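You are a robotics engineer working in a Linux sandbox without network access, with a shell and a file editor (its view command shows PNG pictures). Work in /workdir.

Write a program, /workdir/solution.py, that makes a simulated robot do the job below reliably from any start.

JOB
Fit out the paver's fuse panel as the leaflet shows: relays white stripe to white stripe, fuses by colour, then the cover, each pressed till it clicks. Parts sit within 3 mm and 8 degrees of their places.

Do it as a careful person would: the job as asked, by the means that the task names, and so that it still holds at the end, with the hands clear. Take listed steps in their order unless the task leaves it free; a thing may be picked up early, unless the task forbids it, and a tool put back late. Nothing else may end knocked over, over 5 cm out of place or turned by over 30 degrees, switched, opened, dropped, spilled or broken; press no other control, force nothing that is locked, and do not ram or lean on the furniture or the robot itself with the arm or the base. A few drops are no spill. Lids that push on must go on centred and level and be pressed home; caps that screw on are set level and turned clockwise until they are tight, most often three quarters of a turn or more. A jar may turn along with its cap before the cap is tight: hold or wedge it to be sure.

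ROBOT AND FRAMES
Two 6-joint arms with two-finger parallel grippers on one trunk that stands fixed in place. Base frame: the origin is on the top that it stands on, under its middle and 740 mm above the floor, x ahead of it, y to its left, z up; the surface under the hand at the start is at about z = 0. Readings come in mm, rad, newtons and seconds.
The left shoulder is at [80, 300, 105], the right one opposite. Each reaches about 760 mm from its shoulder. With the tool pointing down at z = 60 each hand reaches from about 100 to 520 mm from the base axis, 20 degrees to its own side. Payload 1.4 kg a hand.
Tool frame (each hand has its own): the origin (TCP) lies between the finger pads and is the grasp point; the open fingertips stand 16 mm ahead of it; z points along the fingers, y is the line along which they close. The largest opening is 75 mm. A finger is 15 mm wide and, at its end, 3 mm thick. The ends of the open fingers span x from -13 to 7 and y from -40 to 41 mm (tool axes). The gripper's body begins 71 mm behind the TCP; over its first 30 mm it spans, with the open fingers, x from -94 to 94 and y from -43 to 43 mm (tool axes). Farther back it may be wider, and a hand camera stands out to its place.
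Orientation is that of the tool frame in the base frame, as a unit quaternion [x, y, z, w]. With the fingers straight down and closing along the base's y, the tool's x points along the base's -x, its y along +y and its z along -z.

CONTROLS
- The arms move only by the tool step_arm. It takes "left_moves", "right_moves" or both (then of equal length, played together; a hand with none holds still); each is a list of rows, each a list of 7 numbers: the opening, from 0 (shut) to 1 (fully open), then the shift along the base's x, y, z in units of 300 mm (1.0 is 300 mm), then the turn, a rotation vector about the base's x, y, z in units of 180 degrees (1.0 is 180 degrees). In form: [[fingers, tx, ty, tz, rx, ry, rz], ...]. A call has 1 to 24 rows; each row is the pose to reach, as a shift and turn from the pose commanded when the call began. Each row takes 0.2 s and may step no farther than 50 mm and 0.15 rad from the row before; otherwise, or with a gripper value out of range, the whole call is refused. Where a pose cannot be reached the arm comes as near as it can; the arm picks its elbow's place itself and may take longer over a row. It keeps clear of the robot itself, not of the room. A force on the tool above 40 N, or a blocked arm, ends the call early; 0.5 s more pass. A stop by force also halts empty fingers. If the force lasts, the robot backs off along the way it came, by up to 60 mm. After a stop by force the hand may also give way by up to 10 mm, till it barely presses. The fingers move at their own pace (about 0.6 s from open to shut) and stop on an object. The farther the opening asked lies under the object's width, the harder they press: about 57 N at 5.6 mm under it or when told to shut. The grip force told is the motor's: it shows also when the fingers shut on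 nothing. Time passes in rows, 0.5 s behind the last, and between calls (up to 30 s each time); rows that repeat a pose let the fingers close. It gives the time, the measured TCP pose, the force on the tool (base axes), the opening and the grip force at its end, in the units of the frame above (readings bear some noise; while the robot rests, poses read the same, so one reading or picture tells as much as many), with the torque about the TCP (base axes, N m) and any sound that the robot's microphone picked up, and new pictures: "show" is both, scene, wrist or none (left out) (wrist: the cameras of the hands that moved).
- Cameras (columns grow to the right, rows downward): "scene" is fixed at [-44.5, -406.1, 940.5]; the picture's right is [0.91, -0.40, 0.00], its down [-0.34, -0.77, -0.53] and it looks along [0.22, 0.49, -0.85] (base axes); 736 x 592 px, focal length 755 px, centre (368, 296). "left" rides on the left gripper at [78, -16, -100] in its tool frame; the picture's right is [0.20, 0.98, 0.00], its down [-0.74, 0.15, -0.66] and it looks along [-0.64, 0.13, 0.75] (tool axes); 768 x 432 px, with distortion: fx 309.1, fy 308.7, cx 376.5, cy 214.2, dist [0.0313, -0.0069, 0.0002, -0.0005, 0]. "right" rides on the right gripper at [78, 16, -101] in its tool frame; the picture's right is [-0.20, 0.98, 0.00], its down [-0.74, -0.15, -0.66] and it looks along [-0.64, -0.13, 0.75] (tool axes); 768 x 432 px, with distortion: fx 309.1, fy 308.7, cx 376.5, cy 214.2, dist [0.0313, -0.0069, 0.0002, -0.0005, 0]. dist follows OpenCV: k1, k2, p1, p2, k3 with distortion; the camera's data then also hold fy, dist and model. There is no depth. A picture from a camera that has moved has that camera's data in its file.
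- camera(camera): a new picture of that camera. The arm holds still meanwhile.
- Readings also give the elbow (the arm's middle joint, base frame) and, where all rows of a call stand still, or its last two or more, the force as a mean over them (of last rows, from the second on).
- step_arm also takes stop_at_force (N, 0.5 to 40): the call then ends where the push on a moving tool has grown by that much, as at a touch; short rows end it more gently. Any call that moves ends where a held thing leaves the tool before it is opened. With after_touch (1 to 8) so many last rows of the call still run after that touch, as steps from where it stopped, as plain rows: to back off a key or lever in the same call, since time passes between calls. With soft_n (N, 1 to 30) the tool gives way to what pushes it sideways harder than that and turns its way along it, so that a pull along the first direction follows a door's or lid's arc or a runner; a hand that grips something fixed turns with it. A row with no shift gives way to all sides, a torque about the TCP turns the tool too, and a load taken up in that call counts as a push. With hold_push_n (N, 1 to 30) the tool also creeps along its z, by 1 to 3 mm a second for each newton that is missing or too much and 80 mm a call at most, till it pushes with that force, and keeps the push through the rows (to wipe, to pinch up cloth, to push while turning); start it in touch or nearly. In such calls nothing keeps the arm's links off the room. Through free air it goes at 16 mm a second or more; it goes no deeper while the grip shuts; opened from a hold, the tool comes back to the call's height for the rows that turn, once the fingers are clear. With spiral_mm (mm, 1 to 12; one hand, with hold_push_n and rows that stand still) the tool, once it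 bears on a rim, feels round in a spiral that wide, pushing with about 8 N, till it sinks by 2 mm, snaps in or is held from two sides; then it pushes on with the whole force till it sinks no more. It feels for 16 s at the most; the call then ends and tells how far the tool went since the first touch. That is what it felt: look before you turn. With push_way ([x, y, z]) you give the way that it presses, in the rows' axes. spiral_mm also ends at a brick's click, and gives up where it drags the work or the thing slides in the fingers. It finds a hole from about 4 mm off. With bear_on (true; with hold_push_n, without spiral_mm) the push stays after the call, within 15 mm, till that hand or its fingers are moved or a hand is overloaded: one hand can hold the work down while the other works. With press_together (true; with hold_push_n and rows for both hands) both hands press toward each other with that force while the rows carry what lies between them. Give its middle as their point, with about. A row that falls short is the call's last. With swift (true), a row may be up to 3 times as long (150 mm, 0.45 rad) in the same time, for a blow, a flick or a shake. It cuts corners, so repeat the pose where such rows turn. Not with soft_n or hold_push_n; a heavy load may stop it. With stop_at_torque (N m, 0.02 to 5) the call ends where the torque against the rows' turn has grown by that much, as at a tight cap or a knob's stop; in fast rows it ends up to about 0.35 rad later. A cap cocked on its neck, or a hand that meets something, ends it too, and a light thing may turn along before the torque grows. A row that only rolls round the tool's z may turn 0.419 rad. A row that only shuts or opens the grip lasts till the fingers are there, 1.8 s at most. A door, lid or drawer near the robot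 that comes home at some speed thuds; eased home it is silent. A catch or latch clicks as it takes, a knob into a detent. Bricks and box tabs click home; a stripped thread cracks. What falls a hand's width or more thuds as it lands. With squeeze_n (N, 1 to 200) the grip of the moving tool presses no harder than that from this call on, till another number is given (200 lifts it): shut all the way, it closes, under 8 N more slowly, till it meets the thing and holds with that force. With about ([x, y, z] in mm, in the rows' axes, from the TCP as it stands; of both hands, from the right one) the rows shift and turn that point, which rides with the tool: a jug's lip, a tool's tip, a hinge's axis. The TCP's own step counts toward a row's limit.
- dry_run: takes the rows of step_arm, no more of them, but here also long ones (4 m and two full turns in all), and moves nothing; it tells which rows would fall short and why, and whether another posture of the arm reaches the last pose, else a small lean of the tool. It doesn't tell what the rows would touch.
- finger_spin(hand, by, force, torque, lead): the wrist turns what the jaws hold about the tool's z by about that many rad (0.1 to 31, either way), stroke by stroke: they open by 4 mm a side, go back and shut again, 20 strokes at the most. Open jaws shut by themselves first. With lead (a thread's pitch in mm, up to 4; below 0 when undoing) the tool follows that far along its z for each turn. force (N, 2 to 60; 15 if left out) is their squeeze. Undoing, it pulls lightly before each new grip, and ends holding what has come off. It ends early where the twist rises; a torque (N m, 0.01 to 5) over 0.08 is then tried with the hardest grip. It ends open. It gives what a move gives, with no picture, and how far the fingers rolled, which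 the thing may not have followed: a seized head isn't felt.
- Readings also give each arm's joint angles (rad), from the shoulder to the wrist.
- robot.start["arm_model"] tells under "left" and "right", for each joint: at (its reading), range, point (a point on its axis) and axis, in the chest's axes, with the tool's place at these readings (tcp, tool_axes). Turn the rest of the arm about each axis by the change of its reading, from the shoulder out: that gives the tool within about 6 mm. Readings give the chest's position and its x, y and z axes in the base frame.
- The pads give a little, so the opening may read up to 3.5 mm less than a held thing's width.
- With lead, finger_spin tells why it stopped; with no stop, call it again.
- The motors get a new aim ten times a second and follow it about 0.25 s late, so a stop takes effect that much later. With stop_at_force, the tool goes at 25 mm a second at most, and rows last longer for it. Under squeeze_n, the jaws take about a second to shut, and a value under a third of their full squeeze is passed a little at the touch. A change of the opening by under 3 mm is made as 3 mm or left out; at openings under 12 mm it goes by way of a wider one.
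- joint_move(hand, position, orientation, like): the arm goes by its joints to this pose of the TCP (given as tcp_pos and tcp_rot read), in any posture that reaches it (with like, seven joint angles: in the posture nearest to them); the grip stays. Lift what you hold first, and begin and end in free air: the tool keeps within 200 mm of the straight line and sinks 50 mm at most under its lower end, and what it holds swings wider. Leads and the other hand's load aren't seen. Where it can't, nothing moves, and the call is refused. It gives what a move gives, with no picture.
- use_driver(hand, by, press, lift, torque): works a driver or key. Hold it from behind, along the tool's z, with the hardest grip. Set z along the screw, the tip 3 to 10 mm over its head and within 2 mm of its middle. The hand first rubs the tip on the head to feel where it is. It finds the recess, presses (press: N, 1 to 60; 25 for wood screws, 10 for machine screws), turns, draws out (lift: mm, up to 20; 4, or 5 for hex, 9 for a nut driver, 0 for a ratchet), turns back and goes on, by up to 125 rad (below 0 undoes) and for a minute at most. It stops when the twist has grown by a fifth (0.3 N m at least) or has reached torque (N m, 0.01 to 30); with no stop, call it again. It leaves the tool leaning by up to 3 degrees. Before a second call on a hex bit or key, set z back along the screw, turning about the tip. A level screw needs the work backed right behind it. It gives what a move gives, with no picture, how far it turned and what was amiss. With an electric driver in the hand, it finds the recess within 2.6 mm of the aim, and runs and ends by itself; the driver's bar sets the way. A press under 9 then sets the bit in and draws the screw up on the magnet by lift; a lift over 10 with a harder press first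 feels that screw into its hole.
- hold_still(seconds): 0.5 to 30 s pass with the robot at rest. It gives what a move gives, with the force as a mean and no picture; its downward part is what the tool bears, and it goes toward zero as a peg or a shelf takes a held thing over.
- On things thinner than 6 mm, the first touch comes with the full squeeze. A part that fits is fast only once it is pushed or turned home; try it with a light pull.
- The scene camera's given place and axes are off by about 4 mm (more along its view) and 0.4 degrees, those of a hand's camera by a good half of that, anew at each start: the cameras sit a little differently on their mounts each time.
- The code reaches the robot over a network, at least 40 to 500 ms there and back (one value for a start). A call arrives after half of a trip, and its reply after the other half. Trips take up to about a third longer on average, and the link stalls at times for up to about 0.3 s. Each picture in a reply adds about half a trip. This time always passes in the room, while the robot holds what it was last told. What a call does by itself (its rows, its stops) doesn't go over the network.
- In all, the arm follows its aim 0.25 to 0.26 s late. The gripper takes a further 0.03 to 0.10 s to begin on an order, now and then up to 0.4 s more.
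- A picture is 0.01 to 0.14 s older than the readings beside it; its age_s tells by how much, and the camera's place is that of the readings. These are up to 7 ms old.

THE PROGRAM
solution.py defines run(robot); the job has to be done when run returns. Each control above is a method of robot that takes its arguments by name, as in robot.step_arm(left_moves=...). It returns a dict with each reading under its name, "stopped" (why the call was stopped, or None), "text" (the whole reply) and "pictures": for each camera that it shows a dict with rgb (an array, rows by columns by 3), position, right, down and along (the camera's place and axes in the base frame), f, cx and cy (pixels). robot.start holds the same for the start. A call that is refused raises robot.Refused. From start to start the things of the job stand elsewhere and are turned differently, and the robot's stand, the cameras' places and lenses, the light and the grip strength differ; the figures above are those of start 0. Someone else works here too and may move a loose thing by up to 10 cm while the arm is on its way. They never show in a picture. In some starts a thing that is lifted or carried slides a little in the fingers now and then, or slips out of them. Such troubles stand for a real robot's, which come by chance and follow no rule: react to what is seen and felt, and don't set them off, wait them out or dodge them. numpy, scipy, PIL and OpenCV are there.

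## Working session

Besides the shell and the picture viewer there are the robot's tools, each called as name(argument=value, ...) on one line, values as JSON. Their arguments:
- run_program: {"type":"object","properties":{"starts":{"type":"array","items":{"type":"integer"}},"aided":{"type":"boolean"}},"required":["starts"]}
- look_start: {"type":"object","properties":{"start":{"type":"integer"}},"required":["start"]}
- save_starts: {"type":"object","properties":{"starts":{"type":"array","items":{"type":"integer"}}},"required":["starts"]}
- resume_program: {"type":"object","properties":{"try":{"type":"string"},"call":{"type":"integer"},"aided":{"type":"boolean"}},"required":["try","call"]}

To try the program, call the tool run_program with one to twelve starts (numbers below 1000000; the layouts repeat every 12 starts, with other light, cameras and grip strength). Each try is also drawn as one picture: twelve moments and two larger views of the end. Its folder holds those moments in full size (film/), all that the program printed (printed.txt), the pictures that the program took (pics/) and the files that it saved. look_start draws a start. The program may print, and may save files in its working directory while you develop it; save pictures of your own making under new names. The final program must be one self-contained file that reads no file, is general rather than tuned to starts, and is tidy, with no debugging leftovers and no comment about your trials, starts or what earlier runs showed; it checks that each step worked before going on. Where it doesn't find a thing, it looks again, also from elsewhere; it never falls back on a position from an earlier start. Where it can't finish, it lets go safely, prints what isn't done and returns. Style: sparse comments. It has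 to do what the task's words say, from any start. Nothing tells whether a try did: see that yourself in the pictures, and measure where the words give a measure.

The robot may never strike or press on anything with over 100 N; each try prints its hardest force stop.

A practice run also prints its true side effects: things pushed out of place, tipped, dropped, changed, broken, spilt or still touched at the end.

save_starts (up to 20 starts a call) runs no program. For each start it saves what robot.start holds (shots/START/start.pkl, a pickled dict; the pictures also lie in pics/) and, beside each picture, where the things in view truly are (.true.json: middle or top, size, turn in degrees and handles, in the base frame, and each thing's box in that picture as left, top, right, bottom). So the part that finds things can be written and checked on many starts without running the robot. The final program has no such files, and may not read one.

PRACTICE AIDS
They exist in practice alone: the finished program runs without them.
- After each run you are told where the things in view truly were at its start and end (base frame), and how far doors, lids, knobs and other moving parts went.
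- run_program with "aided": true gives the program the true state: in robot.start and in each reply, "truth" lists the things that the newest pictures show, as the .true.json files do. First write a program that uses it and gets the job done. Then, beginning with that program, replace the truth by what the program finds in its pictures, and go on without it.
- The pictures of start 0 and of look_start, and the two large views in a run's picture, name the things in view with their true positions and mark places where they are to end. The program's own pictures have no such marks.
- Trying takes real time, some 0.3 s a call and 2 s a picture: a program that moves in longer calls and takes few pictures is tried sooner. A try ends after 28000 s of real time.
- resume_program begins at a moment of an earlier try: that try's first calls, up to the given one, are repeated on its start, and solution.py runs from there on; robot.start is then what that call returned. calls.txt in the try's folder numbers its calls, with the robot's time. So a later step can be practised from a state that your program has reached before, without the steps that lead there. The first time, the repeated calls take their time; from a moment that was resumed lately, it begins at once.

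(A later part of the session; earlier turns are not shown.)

```bash
cd /workdir && cat src/g_bench.py src/h_find.py
```

```text
# ---------------------------------------------------------------- looking round

ORIGIN = np.eye(4)
TABLE = box(ORIGIN, (-3000, -3000, -500), (3000, 3000, 0))
PANEL = [box(ORIGIN, (-55, -165, -9), (55, 165, 10)), box(ORIGIN, (-29.5, -126.5, 0), (29.5, 126.5, 28)),
         box(ORIGIN, (-26, -122.5, 0), (26, 122.5, BLOCK_TOP)), box(ORIGIN, (-7, -144, 0), (7, 144, 31))]
BACK_OF_BENCH = box(ORIGIN, (275, -1500, 0), (1500, 1500, 215))
CLUTTER = box(ORIGIN, (-3000, -3000, 0), (3000, 3000, 45))
LEAFLET_ROOM = box(shift(55) @ frame(ry(25)), (0, -420, -50), (300, 260, 310))


class Bench:
    """What is known of the work place, and the ways to learn more."""

    def __init__(self, robot):
        self.robot = robot
        self.arms = [Arm(robot, 'left'), Arm(robot, 'right')]
        self.stand = np.eye(4)
        self.fixtures, self.unseen = [], [LEAFLET_ROOM]
        self.parts, self.views = [], []
        self.rng = np.random.default_rng(1)

    def boxes(self, without=None):
        loose = [b for part in self.parts if part is not without for b in part.boxes()]
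        return [TABLE, *PANEL, BACK_OF_BENCH, *self.fixtures, *self.unseen, *robot_boxes(self.stand), *loose]

    def other(self, arm):
        return self.arms[arm is self.arms[0]]

    def room(self, arm):
        return Room([*self.boxes(), CLUTTER, *arm_boxes(self.other(arm))])

    def travel(self, arm, q, margin=15., **options):
        if q is None:
            raise Trouble('out of reach')
        if q is not arm.home:
            self.park(self.other(arm))
        if arm.lost:
            arm.reset()
        path = route(arm, q, self.room(arm), margin) or route(arm, q, self.room(arm), margin / 3)
        if path is None:
            raise Trouble('no clear way')
        arm.send(arm.lead(path), **options)

    def park(self, arm):
        if np.abs(arm.q - arm.home).max() > 5:
            self.travel(arm, arm.home, hold=0)

    def look(self, arm):
        """Takes a picture, and lets the panel in it improve the arm's calibration."""
        view = arm.view()
        view.screens = arm_boxes(self.other(arm))
        self.views.append(view)
        F = arm.predict(view.q)[1]
        F = F[:3] + np.cross(F[3:].T, -view.pose[:3, 3]).T
        reach = 2.5 * np.sqrt(np.trace(F @ arm.doubt @ F.T))
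        held = [box(arm.pose() @ arm.part.held, arm.part.shape.foot, arm.part.shape.hi, 2.)] if arm.part else []
        fitted = Room([TABLE, *held] + [b for part in self.parts for b in part.boxes()])
        usable = view.sees(view.project(MARKS[:, :3])) & ~fitted.hides(view.pose[:3, 3], MARKS[:, :3])
        if reach > 25:
            panel = find_panel(view, self.stand)
            if panel is not None:
                view.pose, reach, usable = inv(panel) @ view.pose, 8., np.ones(len(MARKS), bool)
        sighting = sight_panel(view, usable, reach) if reach <= 25 and usable.sum() >= 8 else None
        if sighting is not None:
            say('sight', arm.name, 'reach', reach, gap(sighting[0] @ inv(arm.eye()), arm.pose(view.q)) * [1, 1, 1, 57, 57, 57])
            view.sighted, info = sighting
            view.weight = np.linalg.solve(np.eye(6) + info * np.repeat([.3, .0012], 3) ** 2, info)
            arm.sightings.append(view)
            arm.calibrate()
        view.pose = arm.predict(view.q)[0]
        note(pose=view.pose, q=view.q)
        return view

    def locate_panel(self):
        """Draws both hands in and finds the panel, which is the frame for all that follows."""
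        views = [View(self.robot.start['pictures']['scene'])]
        for arm in self.arms:
            views.append(arm.view())
            arm.reset()
            arm.opening = 0.
        for turn in (0, -30, -55, -10):
            for arm in self.arms:
                place = frame(rz(turn * arm.side), (60, 300 * arm.side, 0)) @ tool((200, 0, 200), 0, 12)
                arm.send(arm.lead([arm.solve(place)]), hold=2)
            for attempt in range(2):
                panel = next((T for T in (find_panel(view, self.stand) for view in views) if T is not None), None)
                if panel is not None:
                    self.stand = self.arms[0].stand = self.arms[1].stand = inv(panel)
                    return
                views = [arm.view() for arm in self.arms] if attempt == 0 else []
        raise Trouble('the panel is nowhere to be seen')

    def lookouts(self, arm, count, targets, distance, margin):
        """Safe joint angles that put one of the targets in the clear part of the hand's picture."""
        room, found = self.room(arm), []
        for _ in range(60 * count):
            target = targets[self.rng.integers(len(targets))]
            swing = heading(target - apply(arm.base(), (60, 300 * arm.side, 0)))
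            yaw, pitch, roll, right, down, far = self.rng.uniform(
                (-115, -25, -25, -.6, -.5, distance[0]), (115, 35, 25, .6, -.25, distance[1]))
            T = tool(target, swing + yaw, pitch, roll) @ shift(*-apply(arm.eye(), far * unit(np.array([right, down, 1]))))
            q = arm.solve(T, 6.)
            if q is not None and room.gaps(arm, q, 40).min() > margin:
                found.append(q)
                if len(found) == count:
                    break
        return found

    def cells(self):
        """Places on the table within reach of a hand."""
        cells = grid(np.arange(-500, 200, 25), np.arange(-600, 601, 25), 12).reshape(-1, 3)
        x, y, _ = apply(inv(self.stand), cells).T
        inside = (x > -40) & (np.abs(y) < 520) & (np.hypot(x - 60, np.abs(y) - 300) < 620)
        return cells[inside & (Room(robot_boxes(self.stand)).distances(cells).min(0) > 0)]

    def coverage(self, arm, qs, cells):
        """How well each cell shows from each set of joint angles."""
        view = arm.blinkered(self.robot.start['pictures'][arm.name], 0, 12)
        screens = Room(PANEL[:3] + robot_boxes(self.stand) + arm_boxes(self.other(arm)))
        for q in qs:
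            view.pose = arm.pose(q) @ arm.eye()
            rays = view.pose[:3, 3] - cells
            shown = view.sees(view.project(cells)) & ~screens.hides(view.pose[:3, 3], cells)
            yield shown * np.minimum(1, (350 / norm(rays, axis=1)) ** 2 * (unit(rays)[:, 2] / .7) ** 2)

    def explore(self, arm, cells, need):
        """Takes pictures till the arm is calibrated and the cells on its side have been seen."""
        self.park(self.other(arm))
        own = apply(inv(self.stand), cells)[:, 1] * arm.side > -40
        qs = self.lookouts(arm, 120, cells[own], (240, 380), 30) if own.any() else []
        if len(arm.sightings) < 9:
            qs += self.lookouts(arm, 80, MARKS[:18, :3], (200, 330), 30)
        shown = list(self.coverage(arm, qs, np.vstack([MARKS[:, :3], cells])))
        noise = np.diag(np.repeat([.5, .002], 3) ** 2)

        def gain(k):
            marks, table = shown[k][:len(MARKS)], shown[k][len(MARKS):]
            value = 15 * np.minimum(table, need)[own].sum() / max(own.sum(), 1)
            if len(arm.sightings) < 9 and (marks > .6).sum() >= 16:
                F = arm.predict(qs[k])[1]
                value += 1 + .3 * np.linalg.slogdet(np.linalg.solve(noise, F @ arm.doubt @ F.T + noise))[1]
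                value += marks.sum() * (not arm.sightings)
            return value

        for _ in range(min(24, len(qs))):
            gains = np.array([gain(k) for k in range(len(qs))])
            if gains.max() < .45:
                break
            k = int(np.argmax(gains * (1 - norm(np.array(qs) - arm.q, axis=1) / 500)))
            q, table = qs.pop(k), shown.pop(k)[len(MARKS):]
            with contextlib.suppress(Trouble):
                self.travel(arm, q, 25, hold=3, show='wrist')
                self.look(arm)
                need -= np.minimum(table, need)

    def survey(self):
        cells = self.cells()
        need = np.full(len(cells), 2.)
        for arm in self.arms[::-1]:
            self.explore(arm, cells, need)
            if len(arm.sightings) < 5:
                raise Trouble('the panel shows too badly to calibrate the arms on')
        say('views', len(self.views), 'uncovered', int((need > 1).sum()), 'of', len(cells))
        true = np.array([arm.pose(arm.start)[:3, 3] for arm in self.arms])
        read = np.array([chain(arm.start, arm.side)[0][:3, 3] for arm in self.arms])
        R = rz(heading(true[0] - true[1]) - heading(read[0] - read[1]))
        self.stand = frame(R, (true.mean(0) - R @ read.mean(0)) * (1, 1, 0))
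        for view in self.views:
            view.pose = view.arm.predict(view.q)[0]

    def close_up(self, point, others, distance):
        """A picture of a point, from another side than the other views."""
        best, screens = [], Room(PANEL[:3] + robot_boxes(self.stand))
        for arm in self.arms:
            for q in self.lookouts(arm, 40, [point], (distance, distance + 90), 18):
                eye = (arm.pose(q) @ arm.eye())[:3, 3]
                if not screens.hides(eye, point[None] + 4 * UP)[0]:
                    apart = min([60.] + [angle(eye - point, view.pose[:3, 3] - point) for view in others])
                    busy = np.abs(self.other(arm).q - self.other(arm).home).max() > 5
                    value = (apart - norm(eye - point) / 4 - abs(angle(eye - point, UP) - 30) / 1.5
                             - norm(q - arm.q) / 12 - 20 * busy)
                    best.append((value, arm, q))
        if not best:
            raise Trouble('no place to look from')
        _, arm, q = max(best, key=lambda entry: entry[0])
        self.travel(arm, q, hold=3, show='wrist')
        return self.look(arm)


# ---------------------------------------------------------------- finding things

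CHART_X, CHART_Y = np.arange(-520., 270., 4.), np.arange(-640., 640., 4.)
LEVELS = (4., 14., 26., 40.)


class Finder(Bench):
    """Finds the rack, the leaflet and the parts in the pictures."""

    def screens(self, view):
        return Room(PANEL[:3] + self.fixtures + robot_boxes(self.stand) + view.screens)

    def clarity(self, view, points):
        """How well each point shows in a view; zero where it is hidden."""
        eye = view.pose[:3, 3]
        shown = ((points - eye) @ view.pose[:3, 2] > 40) & view.sees(view.project(points))
        shown[shown] = ~self.screens(view).hides(eye, points[shown])
        return shown * (250 / norm(eye - points, axis=1)) ** 2 * np.maximum(unit(eye - points)[:, 2], 0)

    def witnesses(self, views, points, count):
        """The views that show some points best, from different sides."""
        middle, chosen = points.mean(0), []
        values = np.array([self.clarity(view, points) for view in views])
        values = values.mean(1) * (values > 0).mean(1)
        while len(chosen) < count and values.max() > .02:
            chosen.append(views[int(values.argmax())])
            values *= [min(1., angle(view.pose[:3, 3] - middle, chosen[-1].pose[:3, 3] - middle) / 25) ** 2 for view in views]
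        return chosen

    def chart(self, views, paints, levels):
        """Per paint and level, a map of how well the views agree that the paint is there."""
        cells = np.array([grid(CHART_X, CHART_Y, z) for z in levels])
        total, maps = np.full(cells.shape[:3], .03), {paint: np.zeros(cells.shape[:3]) for paint in paints}
        for view in views:
            pixels, masks = view.project(cells), paint_masks(view)
            weight = view.sees(pixels) * 1.
            weight[weight > 0] = np.sqrt(self.clarity(view, cells[weight > 0]))
            total += weight
            for paint in paints:
                maps[paint] += weight * view.sample(pixels, masks[paint]().astype(np.float32))
        return {paint: (maps[paint] / total).astype(np.float32) for paint in paints}

    def find_bar(self, views, shape, colour, patches):
        """A long flat thing on the table, from a pattern of (paint, weight, half width, from, to) on its top."""
        top = -shape.lo[2]
        maps = self.chart(views, {patch[0] for patch in patches}, [top])
        offsets, found = grid(*[np.arange(-160., 161., 4.)] * 2, 0), []
        for yaw in range(0, 180, 6):
            x, y, _ = np.abs(np.moveaxis(offsets @ rz(yaw), -1, 0))
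            match = 0
            for paint, weight, half, near, far in patches:
                kernel = ((x < half) & (y >= near) & (y < far)).astype(np.float32)
                match += weight * cv2.filter2D(maps[paint][0], -1, kernel / kernel.sum())
            i, j = np.unravel_index(match.argmax(), match.shape)
            found.append((match[i, j], frame(rz(yaw), (CHART_X[i], CHART_Y[j], top))))
        pose = max(found, key=lambda entry: entry[0])[1]
        views = self.witnesses(views, apply(pose, corners(shape.lo, shape.hi) * (1, 1, 0)), 5)
        if views:
            evidence = [Evidence(view, shape, colour, apply(pose, shape.middle), 30) for view in views]
            pose = max((refine(evidence, pose @ shift(0, y), (4, 4, 0, 0, 0, 2), (3., 1.5, .5)) for y in (-12, 0, 12)),
                       key=lambda fit: fit[1])[0]
            say('bar', colour, pose[:3, 3], heading(pose[:, 0]), np.array(quality(evidence, pose)))
            if quality(evidence, pose)[0] > .3:
                return pose
        return None

    def find_fixtures(self):
        """Puts the true leaflet and rack in the place of the room that was kept free for them."""
        seeds = np.array([frame(rz(yaw), (x, y, 0)) @ frame(ry(-60))
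                          for x in range(50, 230, 15) for y in range(-300, 300, 20) for yaw in range(-35, 36, 7)])
        board = grid(np.arange(100, 201, 50), np.arange(-300, 201, 100), 60).reshape(-1, 3)
        evidence = [Evidence(view, LEAFLET, 'pale', board.mean(0), 300) for view in self.witnesses(self.views, board, 6)]
        if evidence:
            pose = max((refine(evidence, seed, (8, 12, 0, 0, 0, 4), (8., 4., 2., 1.))
                        for seed in best_seeds(evidence, seeds, 3, 10.)), key=lambda fit: fit[1])[0]
            say('leaflet', pose[:3, 3], heading(pose[:, 0]), np.array(quality(evidence, pose)))
            if quality(evidence, pose)[0] > .2:
                self.fixtures.append(box(pose, (0, -214, -160), (308, 214, 0), 3.))
                self.fixtures.append(box(pose @ frame(ry(60)), (0, -214, 0), (200, 214, 6), 3.))
                self.unseen.pop()
        pose = self.find_bar(self.views, RACK, 'pale', [('pale', 2, 20, 0, 118), ('pale', -2, 40, 0, 150)])
        if pose is not None:
            self.fixtures += [box(pose, RACK.lo, RACK.hi), box(pose, (-21, -138, -18), (21, 138, -13)),
                              box(pose, (-6, -133, -18), (6, 133, -8))]

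    def find_cover(self, part, views):
        part.pose = self.find_bar(views, COVER, 'dark', [('yellow', 1, 20, 82, 112), ('dark', .5, 26, 0, 76)])

    def judge(self, part, views, point):
        """Fits a part near a point; gives its merit, its pose and how sure its way round is."""
        views = self.witnesses(views, point + corners((-10, -10, 2), (10, 10, 8)), 4)
        if not views:
            return 0., None, 0.
        evidence = [Evidence(view, part.shape, part.colour, point) for view in views]
        pose, sure = fit_loose(evidence, point)
        outline, filled, _ = quality(evidence, pose)
        say('  fit', part.name, apply(pose, part.shape.middle), pose[:3, 2], len(views), float(outline), float(filled), float(sure))
        odd = apart(part.shape, pose, nearest_rest(part.shape, pose)) > 1
        return outline * min(1., filled / .6) * (1 - .15 * odd) * (1 - .25 * (len(views) == 1)), pose, sure

    def find_small(self, parts, views):
        """Looks for fuses and relays wherever the views agree on their colours."""
        maps = self.chart(views, {'brass'} | {part.colour for part in parts}, LEVELS)
        pins = .25 + .75 * ramp(cv2.dilate(cv2.blur(maps['brass'][1], (2, 2)), np.ones((13, 13))), .05, .3)
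        for part in parts:
            size, power = (3, 1) if part.shape is FUSE else (5, 4 if part.colour == 'grey' else 2)
            likely = np.array([(cv2.blur(level, (size, size)) - 1.2 * cv2.blur(level, (3 * size + 6,) * 2)) * (1 - z / 120)
                               for level, z in zip(maps[part.colour] ** power, LEVELS)])
            likely *= pins if part.shape is RELAY else 1
            index = np.argwhere(likely > .04)
            points = np.c_[CHART_X[index[:, 1]], CHART_Y[index[:, 2]], np.array(LEVELS)[index[:, 0]]]
            taken = PANEL + self.fixtures + robot_boxes(self.stand) + [b for other in self.parts for b in other.boxes()]
            room = Room(taken).distances(points).min(0) if len(points) else np.zeros(0)
            values = likely[tuple(index.T)] * ramp(room, -4, 3 if part.shape is FUSE else 12)
            best = (.33, None)
            for _ in range(5):
                if values.max(initial=0) < .04 or best[0] > .5:
                    break
                point = points[values.argmax()]
                say('  try', part.name, point, float(values.max()))
                merit, pose, _ = self.judge(part, views, point)
                if merit > best[0] and Room(taken).distances(apply(pose, part.shape.middle)[None]).min() > .7 * part.shape.half.min():
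                    best = merit, pose
                values[norm(points[:, :2] - point[:2], axis=1) < 22] = 0
            part.pose = best[1]

    def find(self, parts, views):
        for part in parts:
            part.pose = None
            if part.shape is COVER:
                self.find_cover(part, views)
        small = [part for part in parts if part.shape is not COVER]
        if small:
            self.find_small(sorted(small, key=lambda part: part.shape is RELAY), views)
```

```bash
cd /workdir && cat src/i_plan.py; cat exp/w7.py; cat exp/sub.py
```

```text
# ---------------------------------------------------------------- planning
# A part goes to its place through grips; between two grips it is set down where the next one is easy.

PAD = np.array([-1., 0., 10.])
BULK = np.array([(-94., 0., -71., 0.), (0., 0., -63., 0.), (78., 0., -100., 22.)])
HOVER = 45.
STAGE_COST = 1.5
GRIP_POINTS = {FUSE: [(0, 0, -3), (0, 0, -11), (0, 0, -18)], RELAY: [(0, 0, -9), (0, 0, -14)],
               COVER: [(0, 0, -14), (0, 45, -14), (0, -45, -14)]}
LEAN_LIMIT = {FUSE: 36., RELAY: 22., COVER: 10.}
USUAL_STAGES = {FUSE: 1, RELAY: 2, COVER: 1}
PIVOT_LEAN = 20.

Grip = collections.namedtuple('Grip', 'cost tool held span')
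Step = collections.namedtuple('Step', 'cost kind arm goal', defaults=(None,) * 3)
NO_WAY = Step(np.inf)


def span(shape, held):
    """The width of a held part between the fingers."""
    return (shape.hi - shape.foot)[np.abs(held[1, :3]).argmax()]


def lean(held):
    """How far a held part's pins point from along the fingers towards the camera."""
    return heading(-held[[2, 0], 2])


def grip_on(shape, pose, axis, way, pitch, point, skew=0., roll=0.):
    """The grip that closes along one of a part's axes on one of its points; its tool pose is in the part's frame."""
    closing = way * pose[:3, axis]
    T = frame(rz(heading(closing) - 90 + skew) @ rx(roll * (90 - angle(closing, UP)))) @ tool((0, 0, 0), 0, pitch)
    T = shift(*apply(pose, point)) @ T @ shift(*-PAD)
    T[2, 3] += max(0., .8 - apply(T, corners((-9, -24, 16), (6, 24, 16)))[:, 2].min())
    held = inv(T) @ pose
    R = rotation(np.cross(way * held[:3, axis], (0, 1, 0))) @ held[:3, :3]
    cost = (abs(pitch) / (40 if shape is FUSE else 150) + abs(skew) / 15 + 2. * (axis == 2)
            + min(norm(np.subtract(point, GRIP_POINTS[shape][0])) / 40, .4))
    held = frame(R, apply(held, point) * (1, 0, 1) - R @ point)
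    if (Room([box(held, shape.foot, shape.hi)]).distances(BULK[:, :3]) - BULK[:, 3]).min() < 6:
        cost = np.inf
    return Grip(cost, inv(pose) @ T, held, span(shape, held))


def closing_axes(shape, pose):
    return [axis for axis in range(3) if abs(pose[2, axis]) < .6 and (shape.hi - shape.foot)[axis] < 65]


def plain_grips(shape, pose):
    for axis, way, pitch in itertools.product(closing_axes(shape, pose), (1, -1), (0, 15, -15, 30, -30, 45, -40)):
        for point in GRIP_POINTS[shape] if axis < 2 else [(0, 0, shape.bottom / 2)]:
            yield grip_on(shape, pose, axis, way, pitch, point)


def odd_grips(shape, pose, rng):
    """A random choice of grips, for a part in a tight spot."""
    for axis, way, _ in itertools.product(closing_axes(shape, pose), (1, -1), range(150)):
        point = shape.middle + np.maximum(shape.half - 3.7, 0) * rng.uniform(-1, 1, 3) * (.6, .6, 1)
        point[axis] = (shape.hi + shape.foot)[axis] / 2
        yield grip_on(shape, pose, axis, way, rng.uniform(-42, 45), point, rng.normal(0, 7), rng.uniform())


def pivot_point(held):
    """Where a fuse turns between the pads, and how far that is from its tips."""
    depth = apply(inv(held), (.5, 0, 12.5))[2]
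    return apply(held, (0, 0, depth)), depth - FUSE.bottom


def pivot_path(held, y):
    """Tool poses that stand a fuse up against the far wall of the block; the first is just short of the wall."""
    point, length = pivot_point(held)
    pitch = min(40., lean(held) - 4)
    stages = [(tilt, pitch) for tilt in np.linspace(lean(held) - pitch, 0, 11)] + [(0, p) for p in np.linspace(pitch, 0, 11)[1:]]
    path = [tool((26.2, y, 29) + length * ry(tilt) @ UP, 0, p) @ shift(*-point) for tilt, p in stages]
    return [shift(5) @ path[0]] + path


def pivoted(held):
    point = pivot_point(held)[0]
    return shift(*point) @ frame(ry(PIVOT_LEAN - lean(held))) @ shift(*-point) @ held


class Plan:
    """Finds the next step of the easiest way to bring one part to its place."""

    def __init__(self, bench, part):
        self.arms, self.part, self.shape = bench.arms, part, part.shape
        self.room = Room(bench.boxes(part))
        self.rng = np.random.default_rng(len(part.failures))
        spots = grid(np.arange(-290, 71, 30), np.arange(-440, 441, 30), 6).reshape(-1, 3)
        self.clutter = Room(bench.boxes(part)[1:])
        self.spots = spots[self.clutter.distances(spots).min(0) > 42]
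        self.memory = {}

    def strain(self, arm, T, width):
        """How awkward a pose of the tool is; infinite where it cannot be taken."""
        q = arm.solve(T)
        above = None if q is None else arm.solve(shift(0, 0, HOVER) @ T)
        if above is None:
            return np.inf
        gaps = self.room.gaps(arm, q, width)
        own = min(gaps[-1], arm.leeway(above))
        bulk = (apply(T, BULK[:, :3])[:, 2] - BULK[:, 3]).min()
        if min(gaps.min(), own, bulk - 4) < .3:
            return np.inf
        ends = min(np.minimum(a - arm.limits[:, 0], arm.limits[:, 1] - a).min() for a in (q, above))
        failures = sum(norm(gap(T, F) * (1, 1, 1, 60, 60, 60)) < 14 for who, F in self.part.failures if who is arm)
        return (1.2 * ramp(gaps[1:-1].min(), 9, 0) ** 2 + 1.5 * ramp(own, 12, 0) + ramp(bulk, 14, 4)
                + .6 * ramp(ends, 12, 3) + .8 * ramp(q[2], 60, 28) + abs(q[4] - 90) / 250 + 1.2 * failures)

    def reach(self, arm, pose, grip):
        """The cost of taking a grip, with the tool's pose and the opening for it."""
        best = (np.inf, None, None)
        if grip.cost < np.inf and arm.solve(pose @ grip.tool) is not None:
            for rise, spare in itertools.product((0., 1.5, 3.2), (17., 10., 5.)):
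                T, width, toll = shift(0, 0, rise) @ pose @ grip.tool, min(grip.span + spare, 75.), rise / 6 + (17 - spare) / 25
                if toll < best[0]:
                    best = min(best, (toll + self.strain(arm, T, width), T, width), key=lambda entry: entry[0])
        return best

    def insertion(self, arm, held):
        best = NO_WAY
        for seat in self.part.seats:
            T = seat @ inv(held)
            slant = angle(T[:3, 2], -UP)
            if slant < LEAN_LIMIT[self.shape] and norm(apply(inv(held), PAD)[:2]) < 20:
                cost = self.strain(arm, T, span(self.shape, held) + 7) + .8 * ramp(slant / LEAN_LIMIT[self.shape], .6, 1)
                best = min(best, Step(cost, 'insert', arm, seat), key=lambda step: step.cost)
        return best

    def pivot(self, arm, held):
        best = NO_WAY
        if self.shape is FUSE and abs(held[1, 0]) > .9 and 30 < lean(held) < 125 and pivot_point(held)[1] > 25:
            for y in range(-100, 101, 25):
                path = pivot_path(held, y)
                cost = max(self.strain(arm, path[k], 29) for k in (0, 11, -1)) + abs(y - self.part.seats[0][1, 3]) / 2000
                best = min(best, Step(cost, 'pivot', arm, y), key=lambda step: step.cost)
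            best = best._replace(cost=best.cost + .3 + self.insertion(arm, pivoted(held)).cost)
        return best

    def regrips(self, rest, stages):
        """The grips that lead on from a resting part, the most promising first."""
        key = (rest.round(2).tobytes(), stages)
        if key not in self.memory:
            options = [(grip.cost + self.from_hand(arm, grip.held, stages).cost, arm, grip)
                       for grip in plain_grips(self.shape, resting(self.shape, rest, 0, 0)) if grip.cost < 1 for arm in self.arms]
            self.memory[key] = sorted((o for o in options if o[0] < np.inf), key=lambda o: o[0])[:8]
        return self.memory[key]

    def staging(self, arm, held, stages, choice):
        rests = [R for R in RESTS[self.shape] if angle((R @ held[:3, :3].T)[:, 2], -UP) < 56
                 and abs((R @ held[:3, :3].T)[2, 1]) < .2 and self.regrips(R, stages - 1)]
        best, found = NO_WAY, 0
        for _ in range(200 * choice if rests and len(self.spots) else 0):
            rest, spot = rests[self.rng.integers(len(rests))], self.spots[self.rng.integers(len(self.spots))]
            pose = resting(self.shape, rz(self.rng.uniform(0, 360)) @ rest, *spot[:2])
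            T = shift(0, 0, 2) @ pose @ inv(held)
            cost = STAGE_COST + norm(spot) / 900 + self.strain(arm, T, min(span(self.shape, held) + 16, 75))
            if cost == np.inf or self.clutter.distances(apply(pose, self.shape.hull)).min() < 14:
                continue
            onward = np.inf
            for later, taker, grip in self.regrips(rest, stages - 1):
                if later < onward:
                    onward = min(onward, later + self.strain(taker, pose @ grip.tool, min(grip.span + 20, 75)))
            found += onward < np.inf
            best = min(best, Step(cost + onward, 'set down', arm, pose), key=lambda step: step.cost)
            if found == choice:
                break
        return best

    def from_hand(self, arm, held, stages, choice=4):
        key = (arm.name, (held.round(2) + 0.).tobytes(), stages, choice)
        if key not in self.memory:
            if stages == 0:
                steps = [self.insertion(arm, held), self.pivot(arm, held)]
            else:
                steps = [self.from_hand(arm, held, stages - 1, choice)]
                if steps[0].cost > STAGE_COST * stages + .5:
                    steps.append(self.staging(arm, held, stages, choice))
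            self.memory[key] = min(steps, key=lambda step: step.cost)
        return self.memory[key]

    def takings(self, pose, grips):
        options = [(grip.cost + cost, arm, grip._replace(tool=inv(pose) @ T), width) for grip in grips for arm in self.arms
                   for cost, T, width in [self.reach(arm, pose, grip)] if cost < np.inf]
        return sorted(options, key=lambda option: option[0])

    def from_table(self, pose):
        options = self.takings(pose, plain_grips(self.shape, pose))
        if not options or options[0][0] > 2:
            options = sorted(options + self.takings(pose, odd_grips(self.shape, pose, self.rng))[:12], key=lambda option: option[0])
        best = NO_WAY
        for stages in range(4):
            if stages <= USUAL_STAGES[self.shape] or best is NO_WAY:
                for cost, arm, grip, width in options:
                    if cost + STAGE_COST * stages + .5 * (stages > 0) < best.cost:
                        cost += self.from_hand(arm, grip.held, stages).cost
                        best = min(best, Step(cost, 'take', arm, (grip, width)), key=lambda step: step.cost)
        return best

    def next_step(self, arm):
        """The next step for the part, which `arm` holds if it is given."""
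        if arm is None:
            return self.from_table(self.part.pose)
        step = self.from_hand(arm, self.part.held, USUAL_STAGES[self.shape], 25)
        return step if step.kind else self.from_hand(arm, self.part.held, 3, 25)
exec(open('/workdir/exp/v8.py').read())
def setup(st,cls=Finder):
    D,b=bench(st,cls); F=pickle.load(open(f'exp/found{st}.pkl','rb'))
    b.fixtures=F['fixtures']; b.unseen=[]
    b.parts=[Part(RELAY,c,y) for c,y in zip(SOCKET_COLOURS,SOCKET_Y)]+[Part(FUSE,c,y) for c,y in zip(SLOT_COLOURS,SLOT_Y)]+[Part(COVER,'dark')]
    for p,T in zip(b.parts,F['poses']): p.pose=T
    if st==34: b.parts[2].pose=resting(RELAY,rz(30)@rx(-90),-249,5)
    if st==26: b.parts[6].pose=resting(FUSE,rz(-35)@rx(90),-305,-228)
    return D,b
if sys.argv[0].endswith('w7.py'):
  for st in map(int,sys.argv[1:]):
    D,b=setup(st); print('--- layout',st%12)
    for p in b.parts:
        t0=time.time(); line=[]; first=None
        for k in range(8):
            s=Plan(b,p).next_step(None if p.held is None else arm)
            if first is None: first=s.cost
            if s.kind is None: line.append('NO WAY'); break
            arm=s.arm
            if s.kind=='take':
                g,w=s.goal; T=p.pose@g.tool; p.held=g.held; p.pose=None
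                line.append('%s(ax%d th%.0f tilt%.0f sp%.0f)'%(arm.name[0].upper(),np.abs(g.held[1,:3]).argmax(),lean(g.held),angle(T[:3,2],-UP),w-g.span))
            elif s.kind=='pivot': p.held=pivoted(p.held); line.append('pv%d'%s.goal)
            elif s.kind=='set down': p.pose=s.goal; p.held=None; line.append('dn(%d,%d)'%tuple(p.middle()[:2]))
            else: line.append('ins %.1f'%s.cost); break
        p.pose=p.seats[0]; p.held=None
        print(' %-12s %.1f %2.0fs'%(p.name,first,time.time()-t0),' '.join(line))
def sub(f,a,b):
    f='/workdir/src/'+f if '/' not in f else f
    s=open(f).read(); assert s.count(a)==1,(f,s.count(a),a); open(f,'w').write(s.replace(a,b))
```

```bash
cd /workdir && cat exp/e7run.py; echo ------; cat exp/e6run.py; echo -----; cat exp/v8.py; cat exp/ds.py; cat exp/v5.py; cat exp/util.py exp/lib.py
```

```text
def hear(arm):
    if arm.reply.get('heard'): say('HEARD',arm.reply['heard'])
def truth(arm,name,near):
    arm.send([],1,'both')
    T=[t for t in arm.reply['truth'] if t['name']==name]
    t=min(T,key=lambda t:norm(np.array(t['centre'])-(330,150,0)-near)); say(t)
    return np.array(t['centre'])-(330,150,0),t['yaw']
def run(robot):
    arms,stand,boxes=startup(robot)
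    L,R=arms
    R.send(R.lead(route(R,R.park,boxes+arm_boxes(L),20)))
    boxes=boxes+arm_boxes(R)
    calibrate(L,boxes,10)
    arm=L
    name='grey relay'; c=np.array([232-330,326-150,0.]); yaw=-12
    T=tool(c+(0,0,26),yaw)@shift(6,0,0)
    arm.opening=48/75
    go(arm,shift(0,0,60)@T,boxes)
    arm.slide(shift(0,0,24)@T); say(arm.settle(shift(0,0,22)@T,tries=2))
    arm.slide(T,5,show='wrist')
    arm.grip(0,6,squeeze_n=200,show='wrist'); tell(arm,name,'shut')
    arm.slide(shift(0,0,70)@T,show='wrist'); tell(arm,name,'up')
    spot=np.array([-40.,215,0])
    def ok(T): return arm.solve(T) is not None and arm.solve(shift(0,0,50)@T) is not None
    say([y for y in range(-180,180,15) if ok(tool(spot+(0,0,16),y,45)@shift(0,0,-10))],[y for y in range(-180,180,15) if ok(tool(spot+(0,0,30),y,-45)@shift(0,0,-10))])
    yaw=0
    T=tool(spot+(0,0,26),yaw)@shift(6,0,0)
    go(arm,shift(0,0,60)@T,boxes); arm.slide(T,8); arm.grip(44,4); 
    arm.slide(shift(0,0,40)@T); c,_=truth(arm,name,spot)
    G=tool(c*(1,1,0)+(0,0,16),yaw,45)@shift(0,0,-10)
    G=frame(None,-8*rz(yaw)[:,0])@G
    go(arm,shift(0,0,50)@G,boxes[:1]); arm.slide(G,8); say(arm.settle(G,tries=2))
    arm.grip(0,6,show='both'); tell(arm,name,'shut')
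    arm.slide(shift(0,0,70)@G,show='wrist'); tell(arm,name,'up')
    spot=np.array([-90.,200,0])
    say([y for y in range(-180,180,15) if ok(tool(spot+(0,0,30),y,-45)@shift(0,0,-10))])
    for yw in (-90,-75,-105,-120,90,105,120):
        S=tool(spot+(0,0,30),yw,-45)@shift(0,0,-10)
        if ok(S): break
    say(yw)
    go(arm,shift(0,0,50)@S,boxes[:1]); arm.slide(shift(0,0,5)@S,8); say(arm.settle(shift(0,0,3)@S,tries=3)); arm.send([],1,'wrist'); tell(arm,name,'above')
    arm.slide(shift(0,0,-2)@S,2,show='both'); tell(arm,name,'down')
    arm.grip(48,4,show='wrist'); tell(arm,name,'open')
    arm.slide(shift(0,0,50)@S,8,show='wrist')
    go(arm,tool(spot+(0,0,75),-20,0),boxes[:1]); truth(arm,name,spot)
    c=np.array([-92.,205,0]); tip=np.array([-2,0,36.])
    T=tool(c,-2,0)@shift(*-tip)
    arm.slide(shift(0,0,30)@T); arm.settle(shift(0,0,25)@T,tries=2); arm.slide(T,5); arm.settle(T,tries=2)
    arm.grip(0,6,show='wrist'); tell(arm,name,'shut'); tip=apply(inv(arm.pose()),c)*(1,0,1); say(tip)
    arm.slide(shift(0,0,70)@T,show='wrist')
    at=lambda z: tool((0,99,z),0,0)@shift(*-tip)
    go(arm,at(70),boxes[:1]); arm.slide(at(42),10); say(arm.settle(at(39),tip)); arm.send([],1,'wrist'); tell(arm,name,'hover')
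    for z in (34,30,26,22,18,14):
        arm.slide(at(z),3,show='wrist'); tell(arm,name,z); say(gap(arm.pose()@shift(*tip),at(z)@shift(*tip)))
    for F in (4,8,12,16,20,24,28,32):
        arm.push(at(z),tip,F,hold=2,show='wrist'); tell(arm,name,F); say(gap(arm.pose()@shift(*tip),at(z)@shift(*tip)))
        if arm.reply.get('heard'): break
    arm.push(at(z),tip,1,hold=1)
    arm.grip(38,4,squeeze_n=200)
    arm.slide(at(75),show='wrist'); tell(arm,name,'left')
    name='fuse panel cover'; c=np.array([-90.,286,0]); tip=np.array([-2,0,32.]); arm.opening=1.
    T=tool(c,8,0)@shift(*-tip)
    go(arm,shift(0,0,50)@T,boxes[:1],show='wrist'); arm.slide(shift(0,0,25)@T); arm.settle(shift(0,0,23)@T,tries=2); arm.slide(T,5); arm.settle(T,tries=2)
    arm.grip(0,6,show='wrist'); tell(arm,name,'shut')
    arm.slide(shift(0,0,90)@T,show='both'); tell(arm,name,'up')
    tip=np.array([-2,-.6,30.7]); at=lambda z: tool((0,0,z),-90,0)@shift(*-tip)
    go(arm,at(90),boxes[:1],show='both'); arm.slide(at(65),10); say(arm.settle(at(62),tip)); arm.send([],1,'wrist'); tell(arm,name,'hover')
    arm.slide(at(45),5); say(arm.settle(at(42),tip)); arm.send([],1,'wrist'); tell(arm,name,'hover')
    for z in (38,35,32,29):
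        arm.slide(at(z),3,show='wrist'); tell(arm,name,z); say(gap(arm.pose()@shift(*tip),at(z)@shift(*tip)))
    for F in (4,8,12,16,20,24,28,32):
        arm.push(at(z),tip,F,hold=2,show='wrist'); tell(arm,name,F); say(gap(arm.pose()@shift(*tip),at(z)@shift(*tip)))
        if arm.reply.get('heard'): break
    arm.push(at(z),tip,1,hold=1)
    arm.grip(75,4,squeeze_n=200)
    arm.slide(at(95),show='both'); tell(arm,name,'left')
------
def held(arm,name,half):
    for t in arm.reply['truth']:
        c=np.array(t['centre'])-(330,150,0)
        if t['name']==name and norm(c-arm.pose()[:3,3])<60:
            d=rz(t['yaw'])@ry(-t['tilt'])@-UP
            X=inv(arm.pose()); d=X[:3,:3]@d; c=apply(X,c)
            th=math.degrees(math.atan2(d[0],d[2])); say('held',c,d,th)
            return c*(1,0,1)+half*np.array([math.sin(math.radians(th)),0,math.cos(math.radians(th))]),th
def insert(arm,name,half,y,yaw,boxes,top,depth):
    tip,th=held(arm,name,half)
    at=lambda z: tool((0,y,z),yaw,th)@shift(*-tip)
    go(arm,at(75),boxes)
    arm.slide(at(top+6),10); say(arm.settle(at(top+3),tip)); arm.send([],1,'wrist'); tell(arm,name,'hover')
    for z in np.linspace(top-2,top-depth,3):
        arm.slide(at(z),3,show='wrist'); tell(arm,name,z); say(gap(arm.pose()@shift(*tip),at(z)@shift(*tip)))
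    for F in (4,8,12,16,20,24,28,32):
        arm.push(at(z),tip,F,hold=2,show='wrist'); tell(arm,name,F); say(gap(arm.pose()@shift(*tip),at(z)@shift(*tip)))
        if 'click' in arm.reply['text']: print({k:v for k,v in arm.reply.items() if 'click' in str(v) and k!='text'}); break
    arm.push(at(z),tip,1,hold=1)
    arm.grip(38,4,squeeze_n=200)
    arm.slide(at(75),show='wrist'); tell(arm,name,'left')
def run(robot):
    arms,stand,boxes=startup(robot)
    L,R=arms
    R.send(R.lead(route(R,R.park,boxes+arm_boxes(L),20)))
    boxes=boxes+arm_boxes(R)
    calibrate(L,boxes,10)
    arm=L; name='yellow fuse'
    c=np.array([88-330,98-150,0.]); yaw=103
    T=tool(c+(0,0,17),yaw+180)@shift(-14,0,0)
    arm.opening=45/75
    go(arm,shift(0,0,60)@T,boxes)
    arm.slide(shift(0,0,14)@T); say(arm.settle(shift(0,0,12)@T))
    arm.slide(T,5); say(arm.settle(T))
    arm.grip(0,6,squeeze_n=15,show='wrist'); tell(arm,name,'shut')
    arm.slide(shift(0,0,70)@T,show='wrist'); tell(arm,name,'up')
    P=np.array([-1,0,12.]); Lb=32.; y=-60
    def at(beta,pitch,extra=0,up=0):
        c,s=cos_sin(beta)
        return tool((26.4+Lb*c+extra,y,29+Lb*s+up),0,pitch)@shift(*-P)
    go(arm,at(40,40,6,50),boxes)
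    arm.slide(at(40,40,6)); arm.grip(0,4,squeeze_n=2,show='wrist'); tell(arm,name,'ready')
    for seq in ([(b,40) for b in range(40,91,5)],[(90,p) for p in range(36,-1,-4)]):
        arm.send(arm.lead([arm.solve(at(*s)) for s in seq]),1,'wrist'); tell(arm,name,seq[-1]); say(gap(arm.pose(),at(*seq[-1])))
    arm.grip(0,4,squeeze_n=200,show='wrist'); tell(arm,name,'tight')
    arm.slide(at(90,0,4,40),show='wrist'); tell(arm,name,'up')
    insert(arm,name,17,-34,-90,boxes,36,9)

    name='brown relay'; c=np.array([219-330,159-150,0.]); yaw=79
    T=tool(c+(0,0,26),yaw+180)@shift(-12,0,0)
    arm.opening=48/75
    go(arm,shift(0,0,60)@T,boxes)
    arm.slide(shift(0,0,24)@T); say(arm.settle(shift(0,0,22)@T))
    arm.slide(T,5); say(arm.settle(T))
    arm.grip(0,6,squeeze_n=15,show='wrist'); tell(arm,name,'shut')
    arm.slide(shift(0,0,70)@T,show='wrist'); tell(arm,name,'up')
    y=60
    def at(h,pitch,up=0): return tool((26+h,y,45+up),0,pitch)@shift(*-P)
    go(arm,at(36,40,50),boxes)
    arm.slide(at(36,40)); arm.grip(0,4,squeeze_n=2,show='wrist'); tell(arm,name,'ready')
    for seq in ([(h,40) for h in range(32,21,-2)],[(h,40) for h in range(20,13,-2)],[(14,p) for p in range(36,19,-4)],[(14,p) for p in range(16,-1,-4)]):
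        arm.send(arm.lead([arm.solve(at(*s)) for s in seq]),1,'wrist'); tell(arm,name,seq[-1]); say(gap(arm.pose(),at(*seq[-1])))
    arm.grip(0,4,squeeze_n=200,show='wrist'); tell(arm,name,'tight')
    arm.slide(at(18,0,50),show='wrist'); tell(arm,name,'up')
-----
exec(open('/workdir/exp/v5.py').read())
class Fake:
    def __init__(s,log): s.start=dict(log[0],pictures={c:dict(p,rgb=cv2.imdecode(p['rgb'],1)[:,:,::-1]) for c,p in log[0]['pics'].items()})
def bench(st,cls):
    D=load(st); b=cls(Fake(D['log'])); b.stand=D['stand']
    k0=[i for i,d in enumerate(D['log']) if 'stand' in d['notes']][0]
    for a,f in zip(b.arms,D['log'][k0]['notes']['faults']):
        a.faults=f.copy(); a.stand=b.stand; a.q=a.home
        v=[v for v in D['views'] if v.cam==a.name][0]
        a.stand=v.pose@inv(a.pose(v.q)@a.eye())@a.stand
    b.views=[v for v in D['views'] if v.survey]
    for v in b.views: v.screens=arm_boxes(b.arms[v.cam=='left'])
    return D,b
if sys.argv[0].endswith('v8.py'):
  for st in map(int,sys.argv[1:]):
    D,b=bench(st,Finder); t0=time.time(); print('---',st)
    out=[]; _say=say; say=lambda *a: out.append(a)
    b.parts=[Part(RELAY,c) for c in SOCKET_COLOURS]+[Part(FUSE,c) for c in SLOT_COLOURS]+[Part(COVER,'dark')]
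    b.find_fixtures(); b.find(b.parts,b.views); say=_say
    t=[t for t in D['things'] if 'leaflet' in t['name']][0]
    W=D['true']@frame(rz(t['yaw']+90),(*t['centre'][:2],0))@shift(-96)
    say('true leaflet',W[:2,3],heading(W[:,0]),'time',time.time()-t0)
    for o in out:
        if o[0] in('bar','leaflet') or o[0]=='  fit' and (o[-3]<.55 or o[-1]<.08): say(*o)
    line=[]
    for p in b.parts:
        if p.pose is None: line.append(p.name+' MISSING'); continue
        c=apply(p.pose,(0,0,p.shape.bottom/2))
        t=min((t for t in D['things'] if t['name'].endswith(p.name)),key=lambda t:norm(apply(D['true'],t['centre'])-c))
        dy=wrap(heading(-p.pose[:3,2])-t['yaw']-heading(D['true'][:3,0])) if abs(p.pose[2,2])<.8 else 0
        line.append('%s %.1f/%.0f'%(p.name[:3],norm(c-apply(D['true'],t['centre'])),dy)+(' roll%d'%p.pose[2,1] if p.shape is RELAY and p.pose[2,1]>-.9 else ''))
    print(' | '.join(line))
    if st in (24,33):
        T=inv(b.fixtures[2][0])@shift(0,0,9); vs=b.witnesses(b.views,apply(T,corners(RACK.lo,RACK.hi)*(1,1,0)),3)
        sheet([draw(v,RACK,T,380,1.3) for v in vs],3,f'v/r{st}.png')
exec(open('/workdir/exp/lib.py').read())
PANELS={0:(330,150,0),4:(330,150,0),6:(330,150,0),1:(330,50,0),2:(330,50,0),7:(330,50,0),8:(330,50,0),9:(330,0,0),10:(330,-50,0),11:(330,-50,0)}
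def load(st,n=None):
    log=loadlog(n or (14 if st==29 else 15),st)
    k0=[i for i,d in enumerate(log) if 'stand' in d['notes']][0]
    stand=log[k0]['notes']['stand']; poses=log[k0]['notes']['poses']
    views=[]
    for i,d in enumerate(log):
        if 'pose' in d['notes']:
            for c,p in d['pics'].items():
                if c=='scene': continue
                v=View(dict(p,rgb=cv2.imdecode(p['rgb'],1)[:,:,::-1])); v.cam=c; v.i=i
                v.part=d['notes'].get('part'); v.truth=d.get('truth',[]); v.q=d['notes']['q']
                v.width=d.get(c+'_width',0)
                hand=frame(Rotation.from_quat(log[0][c+'_tcp_rot']).as_matrix(),log[0][c+'_tcp_pos'])
                v.pose=inv(hand)@View(dict(log[0]['pics'][c],rgb=v.rgb)).read
                for piece in hand_pieces(v.width): v.hide(piece,2)
                v.pose=poses[len(views)] if len(views)<len(poses) else d['notes']['pose']
                v.survey=len(views)<len(poses)
                views.append(v)
    lay=st%12
    if lay in PANELS: true=inv(shift(*PANELS[lay]))
    else: true=stand
    T={}
    for d in log:
        for t in d.get('truth',[]): T.setdefault((t['name'],tuple(t['centre'])),t)
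    return dict(views=views,stand=stand,true=true,things=list(T.values()),log=log)
exec(open('/workdir/exp/ds.py').read())
def draw(view,shape,pose,size=120,zoom=2,centre=None):
    c=view.project(apply(pose,shape.middle)) if centre is None else centre
    M=np.array([[zoom,0,size*zoom/2-c[0]*zoom],[0,zoom,size*zoom/2-c[1]*zoom]])
    im=cv2.warpAffine(np.ascontiguousarray(view.rgb[:,:,::-1]),M,(int(size*zoom),)*2,flags=cv2.INTER_CUBIC)
    eye=apply(inv(pose),view.pose[:3,3]); mid=(shape.a+shape.b)/2; s=eye-mid
    vis=((s*shape.front).sum(1)>0)|((s*shape.back).sum(1)>0)
    vis[shape.ends[1]:]&=~pierces(eye-shape.middle,mid[shape.ends[1]:]-shape.middle,shape.half-.3)
    for a,b in zip(shape.a[vis],shape.b[vis]):
        a,b=[(view.project(apply(pose,p))@M[:,:2].T+M[:,2])*16 for p in (a*.75+b*.25,a*.25+b*.75)]
        if max(np.abs(a).max(),np.abs(b).max())<1e5: cv2.line(im,tuple(a.astype(int).tolist()),tuple(b.astype(int).tolist()),(255,0,255),1,cv2.LINE_AA,4)
    return im
def good_views(views,p,n=4):
    out=[]
    for v in views:
        if (p-v.pose[:3,3])@v.pose[:3,2]<40: continue
        if v.sees(v.project(p+corners((-12,-12,0),(12,12,0)))).all() and not Room(PANEL[:3]).hides(v.pose[:3,3],p[None])[0]: out.append(v)
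    return sorted(out,key=lambda v:norm(v.pose[:3,3]-p)/unit(v.pose[:3,3]-p)[2]**.5)[:n]
def lying(shape,p,yaws,rests):
    out=[]
    for R in rests:
        for yaw in yaws:
            Q=rz(yaw)@R; out.append(frame(Q,p-Q@shape.middle))
    return np.array(out)
if __name__=='__main__' and sys.argv[0].endswith('v5.py'):
  ims=[];fits=[]
  for st in map(int,sys.argv[1:]):
    D=load(st)
    for t in D['things']:
        kind=t['name'].split()[-1]
        if kind not in('fuse','relay'): continue
        shape=FUSE if kind=='fuse' else RELAY; p=apply(D['true'],t['centre'])
        vs=good_views(D['views'],p)
        t0=time.time()
        ev=[Evidence(v,shape,t['name'].split()[0],p) for v in vs]
        rests=[rx(90)] if p[2]<20 else [np.eye(3)]
        seeds=np.concatenate([lying(shape,p+(dx,dy,6*(p[2]>20)),range(0,360,15),rests) for dx in (-6,-3,0,3,6) for dy in (-6,-3,0,3,6)])
        res=[refine(ev,s,(2,2,2,6,6,6)) for s in best_seeds(ev,seeds,3,2.)]
        P,r=max(res,key=lambda x:x[1])
        c=apply(P,(0,0,shape.bottom/2))
        print(st,t['name'][:9].ljust(9),c-p,'yaw %.1f'%wrap(heading(-P[:3,2])-t['yaw']-heading(D['true'][:3,0])),'tilt',np.degrees(np.arcsin(P[2,[0,2]])),np.array([x[1] for x in res]).round(),np.array(quality(ev,P)),'%.1fs'%(time.time()-t0))
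        ims+=[draw(v,shape,P,100,1.85) for v in vs[:2]]; fits.append((st,t['name'],P,[v.i for v in vs]))
  sheet(ims[:48],8,'v/a.png'); pickle.dump(fits,open('exp/fits.pkl','wb'))
import pickle,cv2,numpy as np,glob
def loadlog(n,start='*'):
    f=glob.glob(f'/workdir/runs/{n:03d}_start{start}/log.pkl')[0]
    return pickle.load(open(f,'rb'))
def pics(log,cam=None):
    out=[]
    for i,d in enumerate(log):
        for c,p in d['pics'].items():
            if cam and c!=cam: continue
            q=dict(p); q['bgr']=cv2.imdecode(p['rgb'],1); q['rgb']=q['bgr'][:,:,::-1]; q['i']=i; q['cam']=c; out.append(q)
    return out
def sheet(ims,cols,fn,scale=1,labels=None):
    ims=[cv2.resize(i,None,fx=scale,fy=scale,interpolation=cv2.INTER_CUBIC if scale>1 else cv2.INTER_AREA) if scale!=1 else i.copy() for i in ims]
    h=max(i.shape[0] for i in ims); w=max(i.shape[1] for i in ims)
    rows=(len(ims)+cols-1)//cols
    S=np.zeros((rows*h,cols*w,3),np.uint8)
    for k,i in enumerate(ims):
        i=np.ascontiguousarray(i)
        if i.ndim==2: i=cv2.cvtColor(i,cv2.COLOR_GRAY2BGR)
        if labels is not None: cv2.putText(i,str(labels[k]),(4,14),0,.5,(0,255,255),1)
        S[k//cols*h:k//cols*h+i.shape[0],k%cols*w:k%cols*w+i.shape[1]]=i
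    cv2.imwrite(fn,S)
import sys,time,glob; sys.path.insert(0,'/workdir/exp')
from util import *
for f in sorted(glob.glob('/workdir/src/*.py')): exec(compile(open(f).read(),f,'exec'))
np.set_printoptions(precision=2,suppress=True,linewidth=170)
def say(*a): print(*['%.2f' % x if isinstance(x, float) else x for x in a])
def note(**k): pass
```

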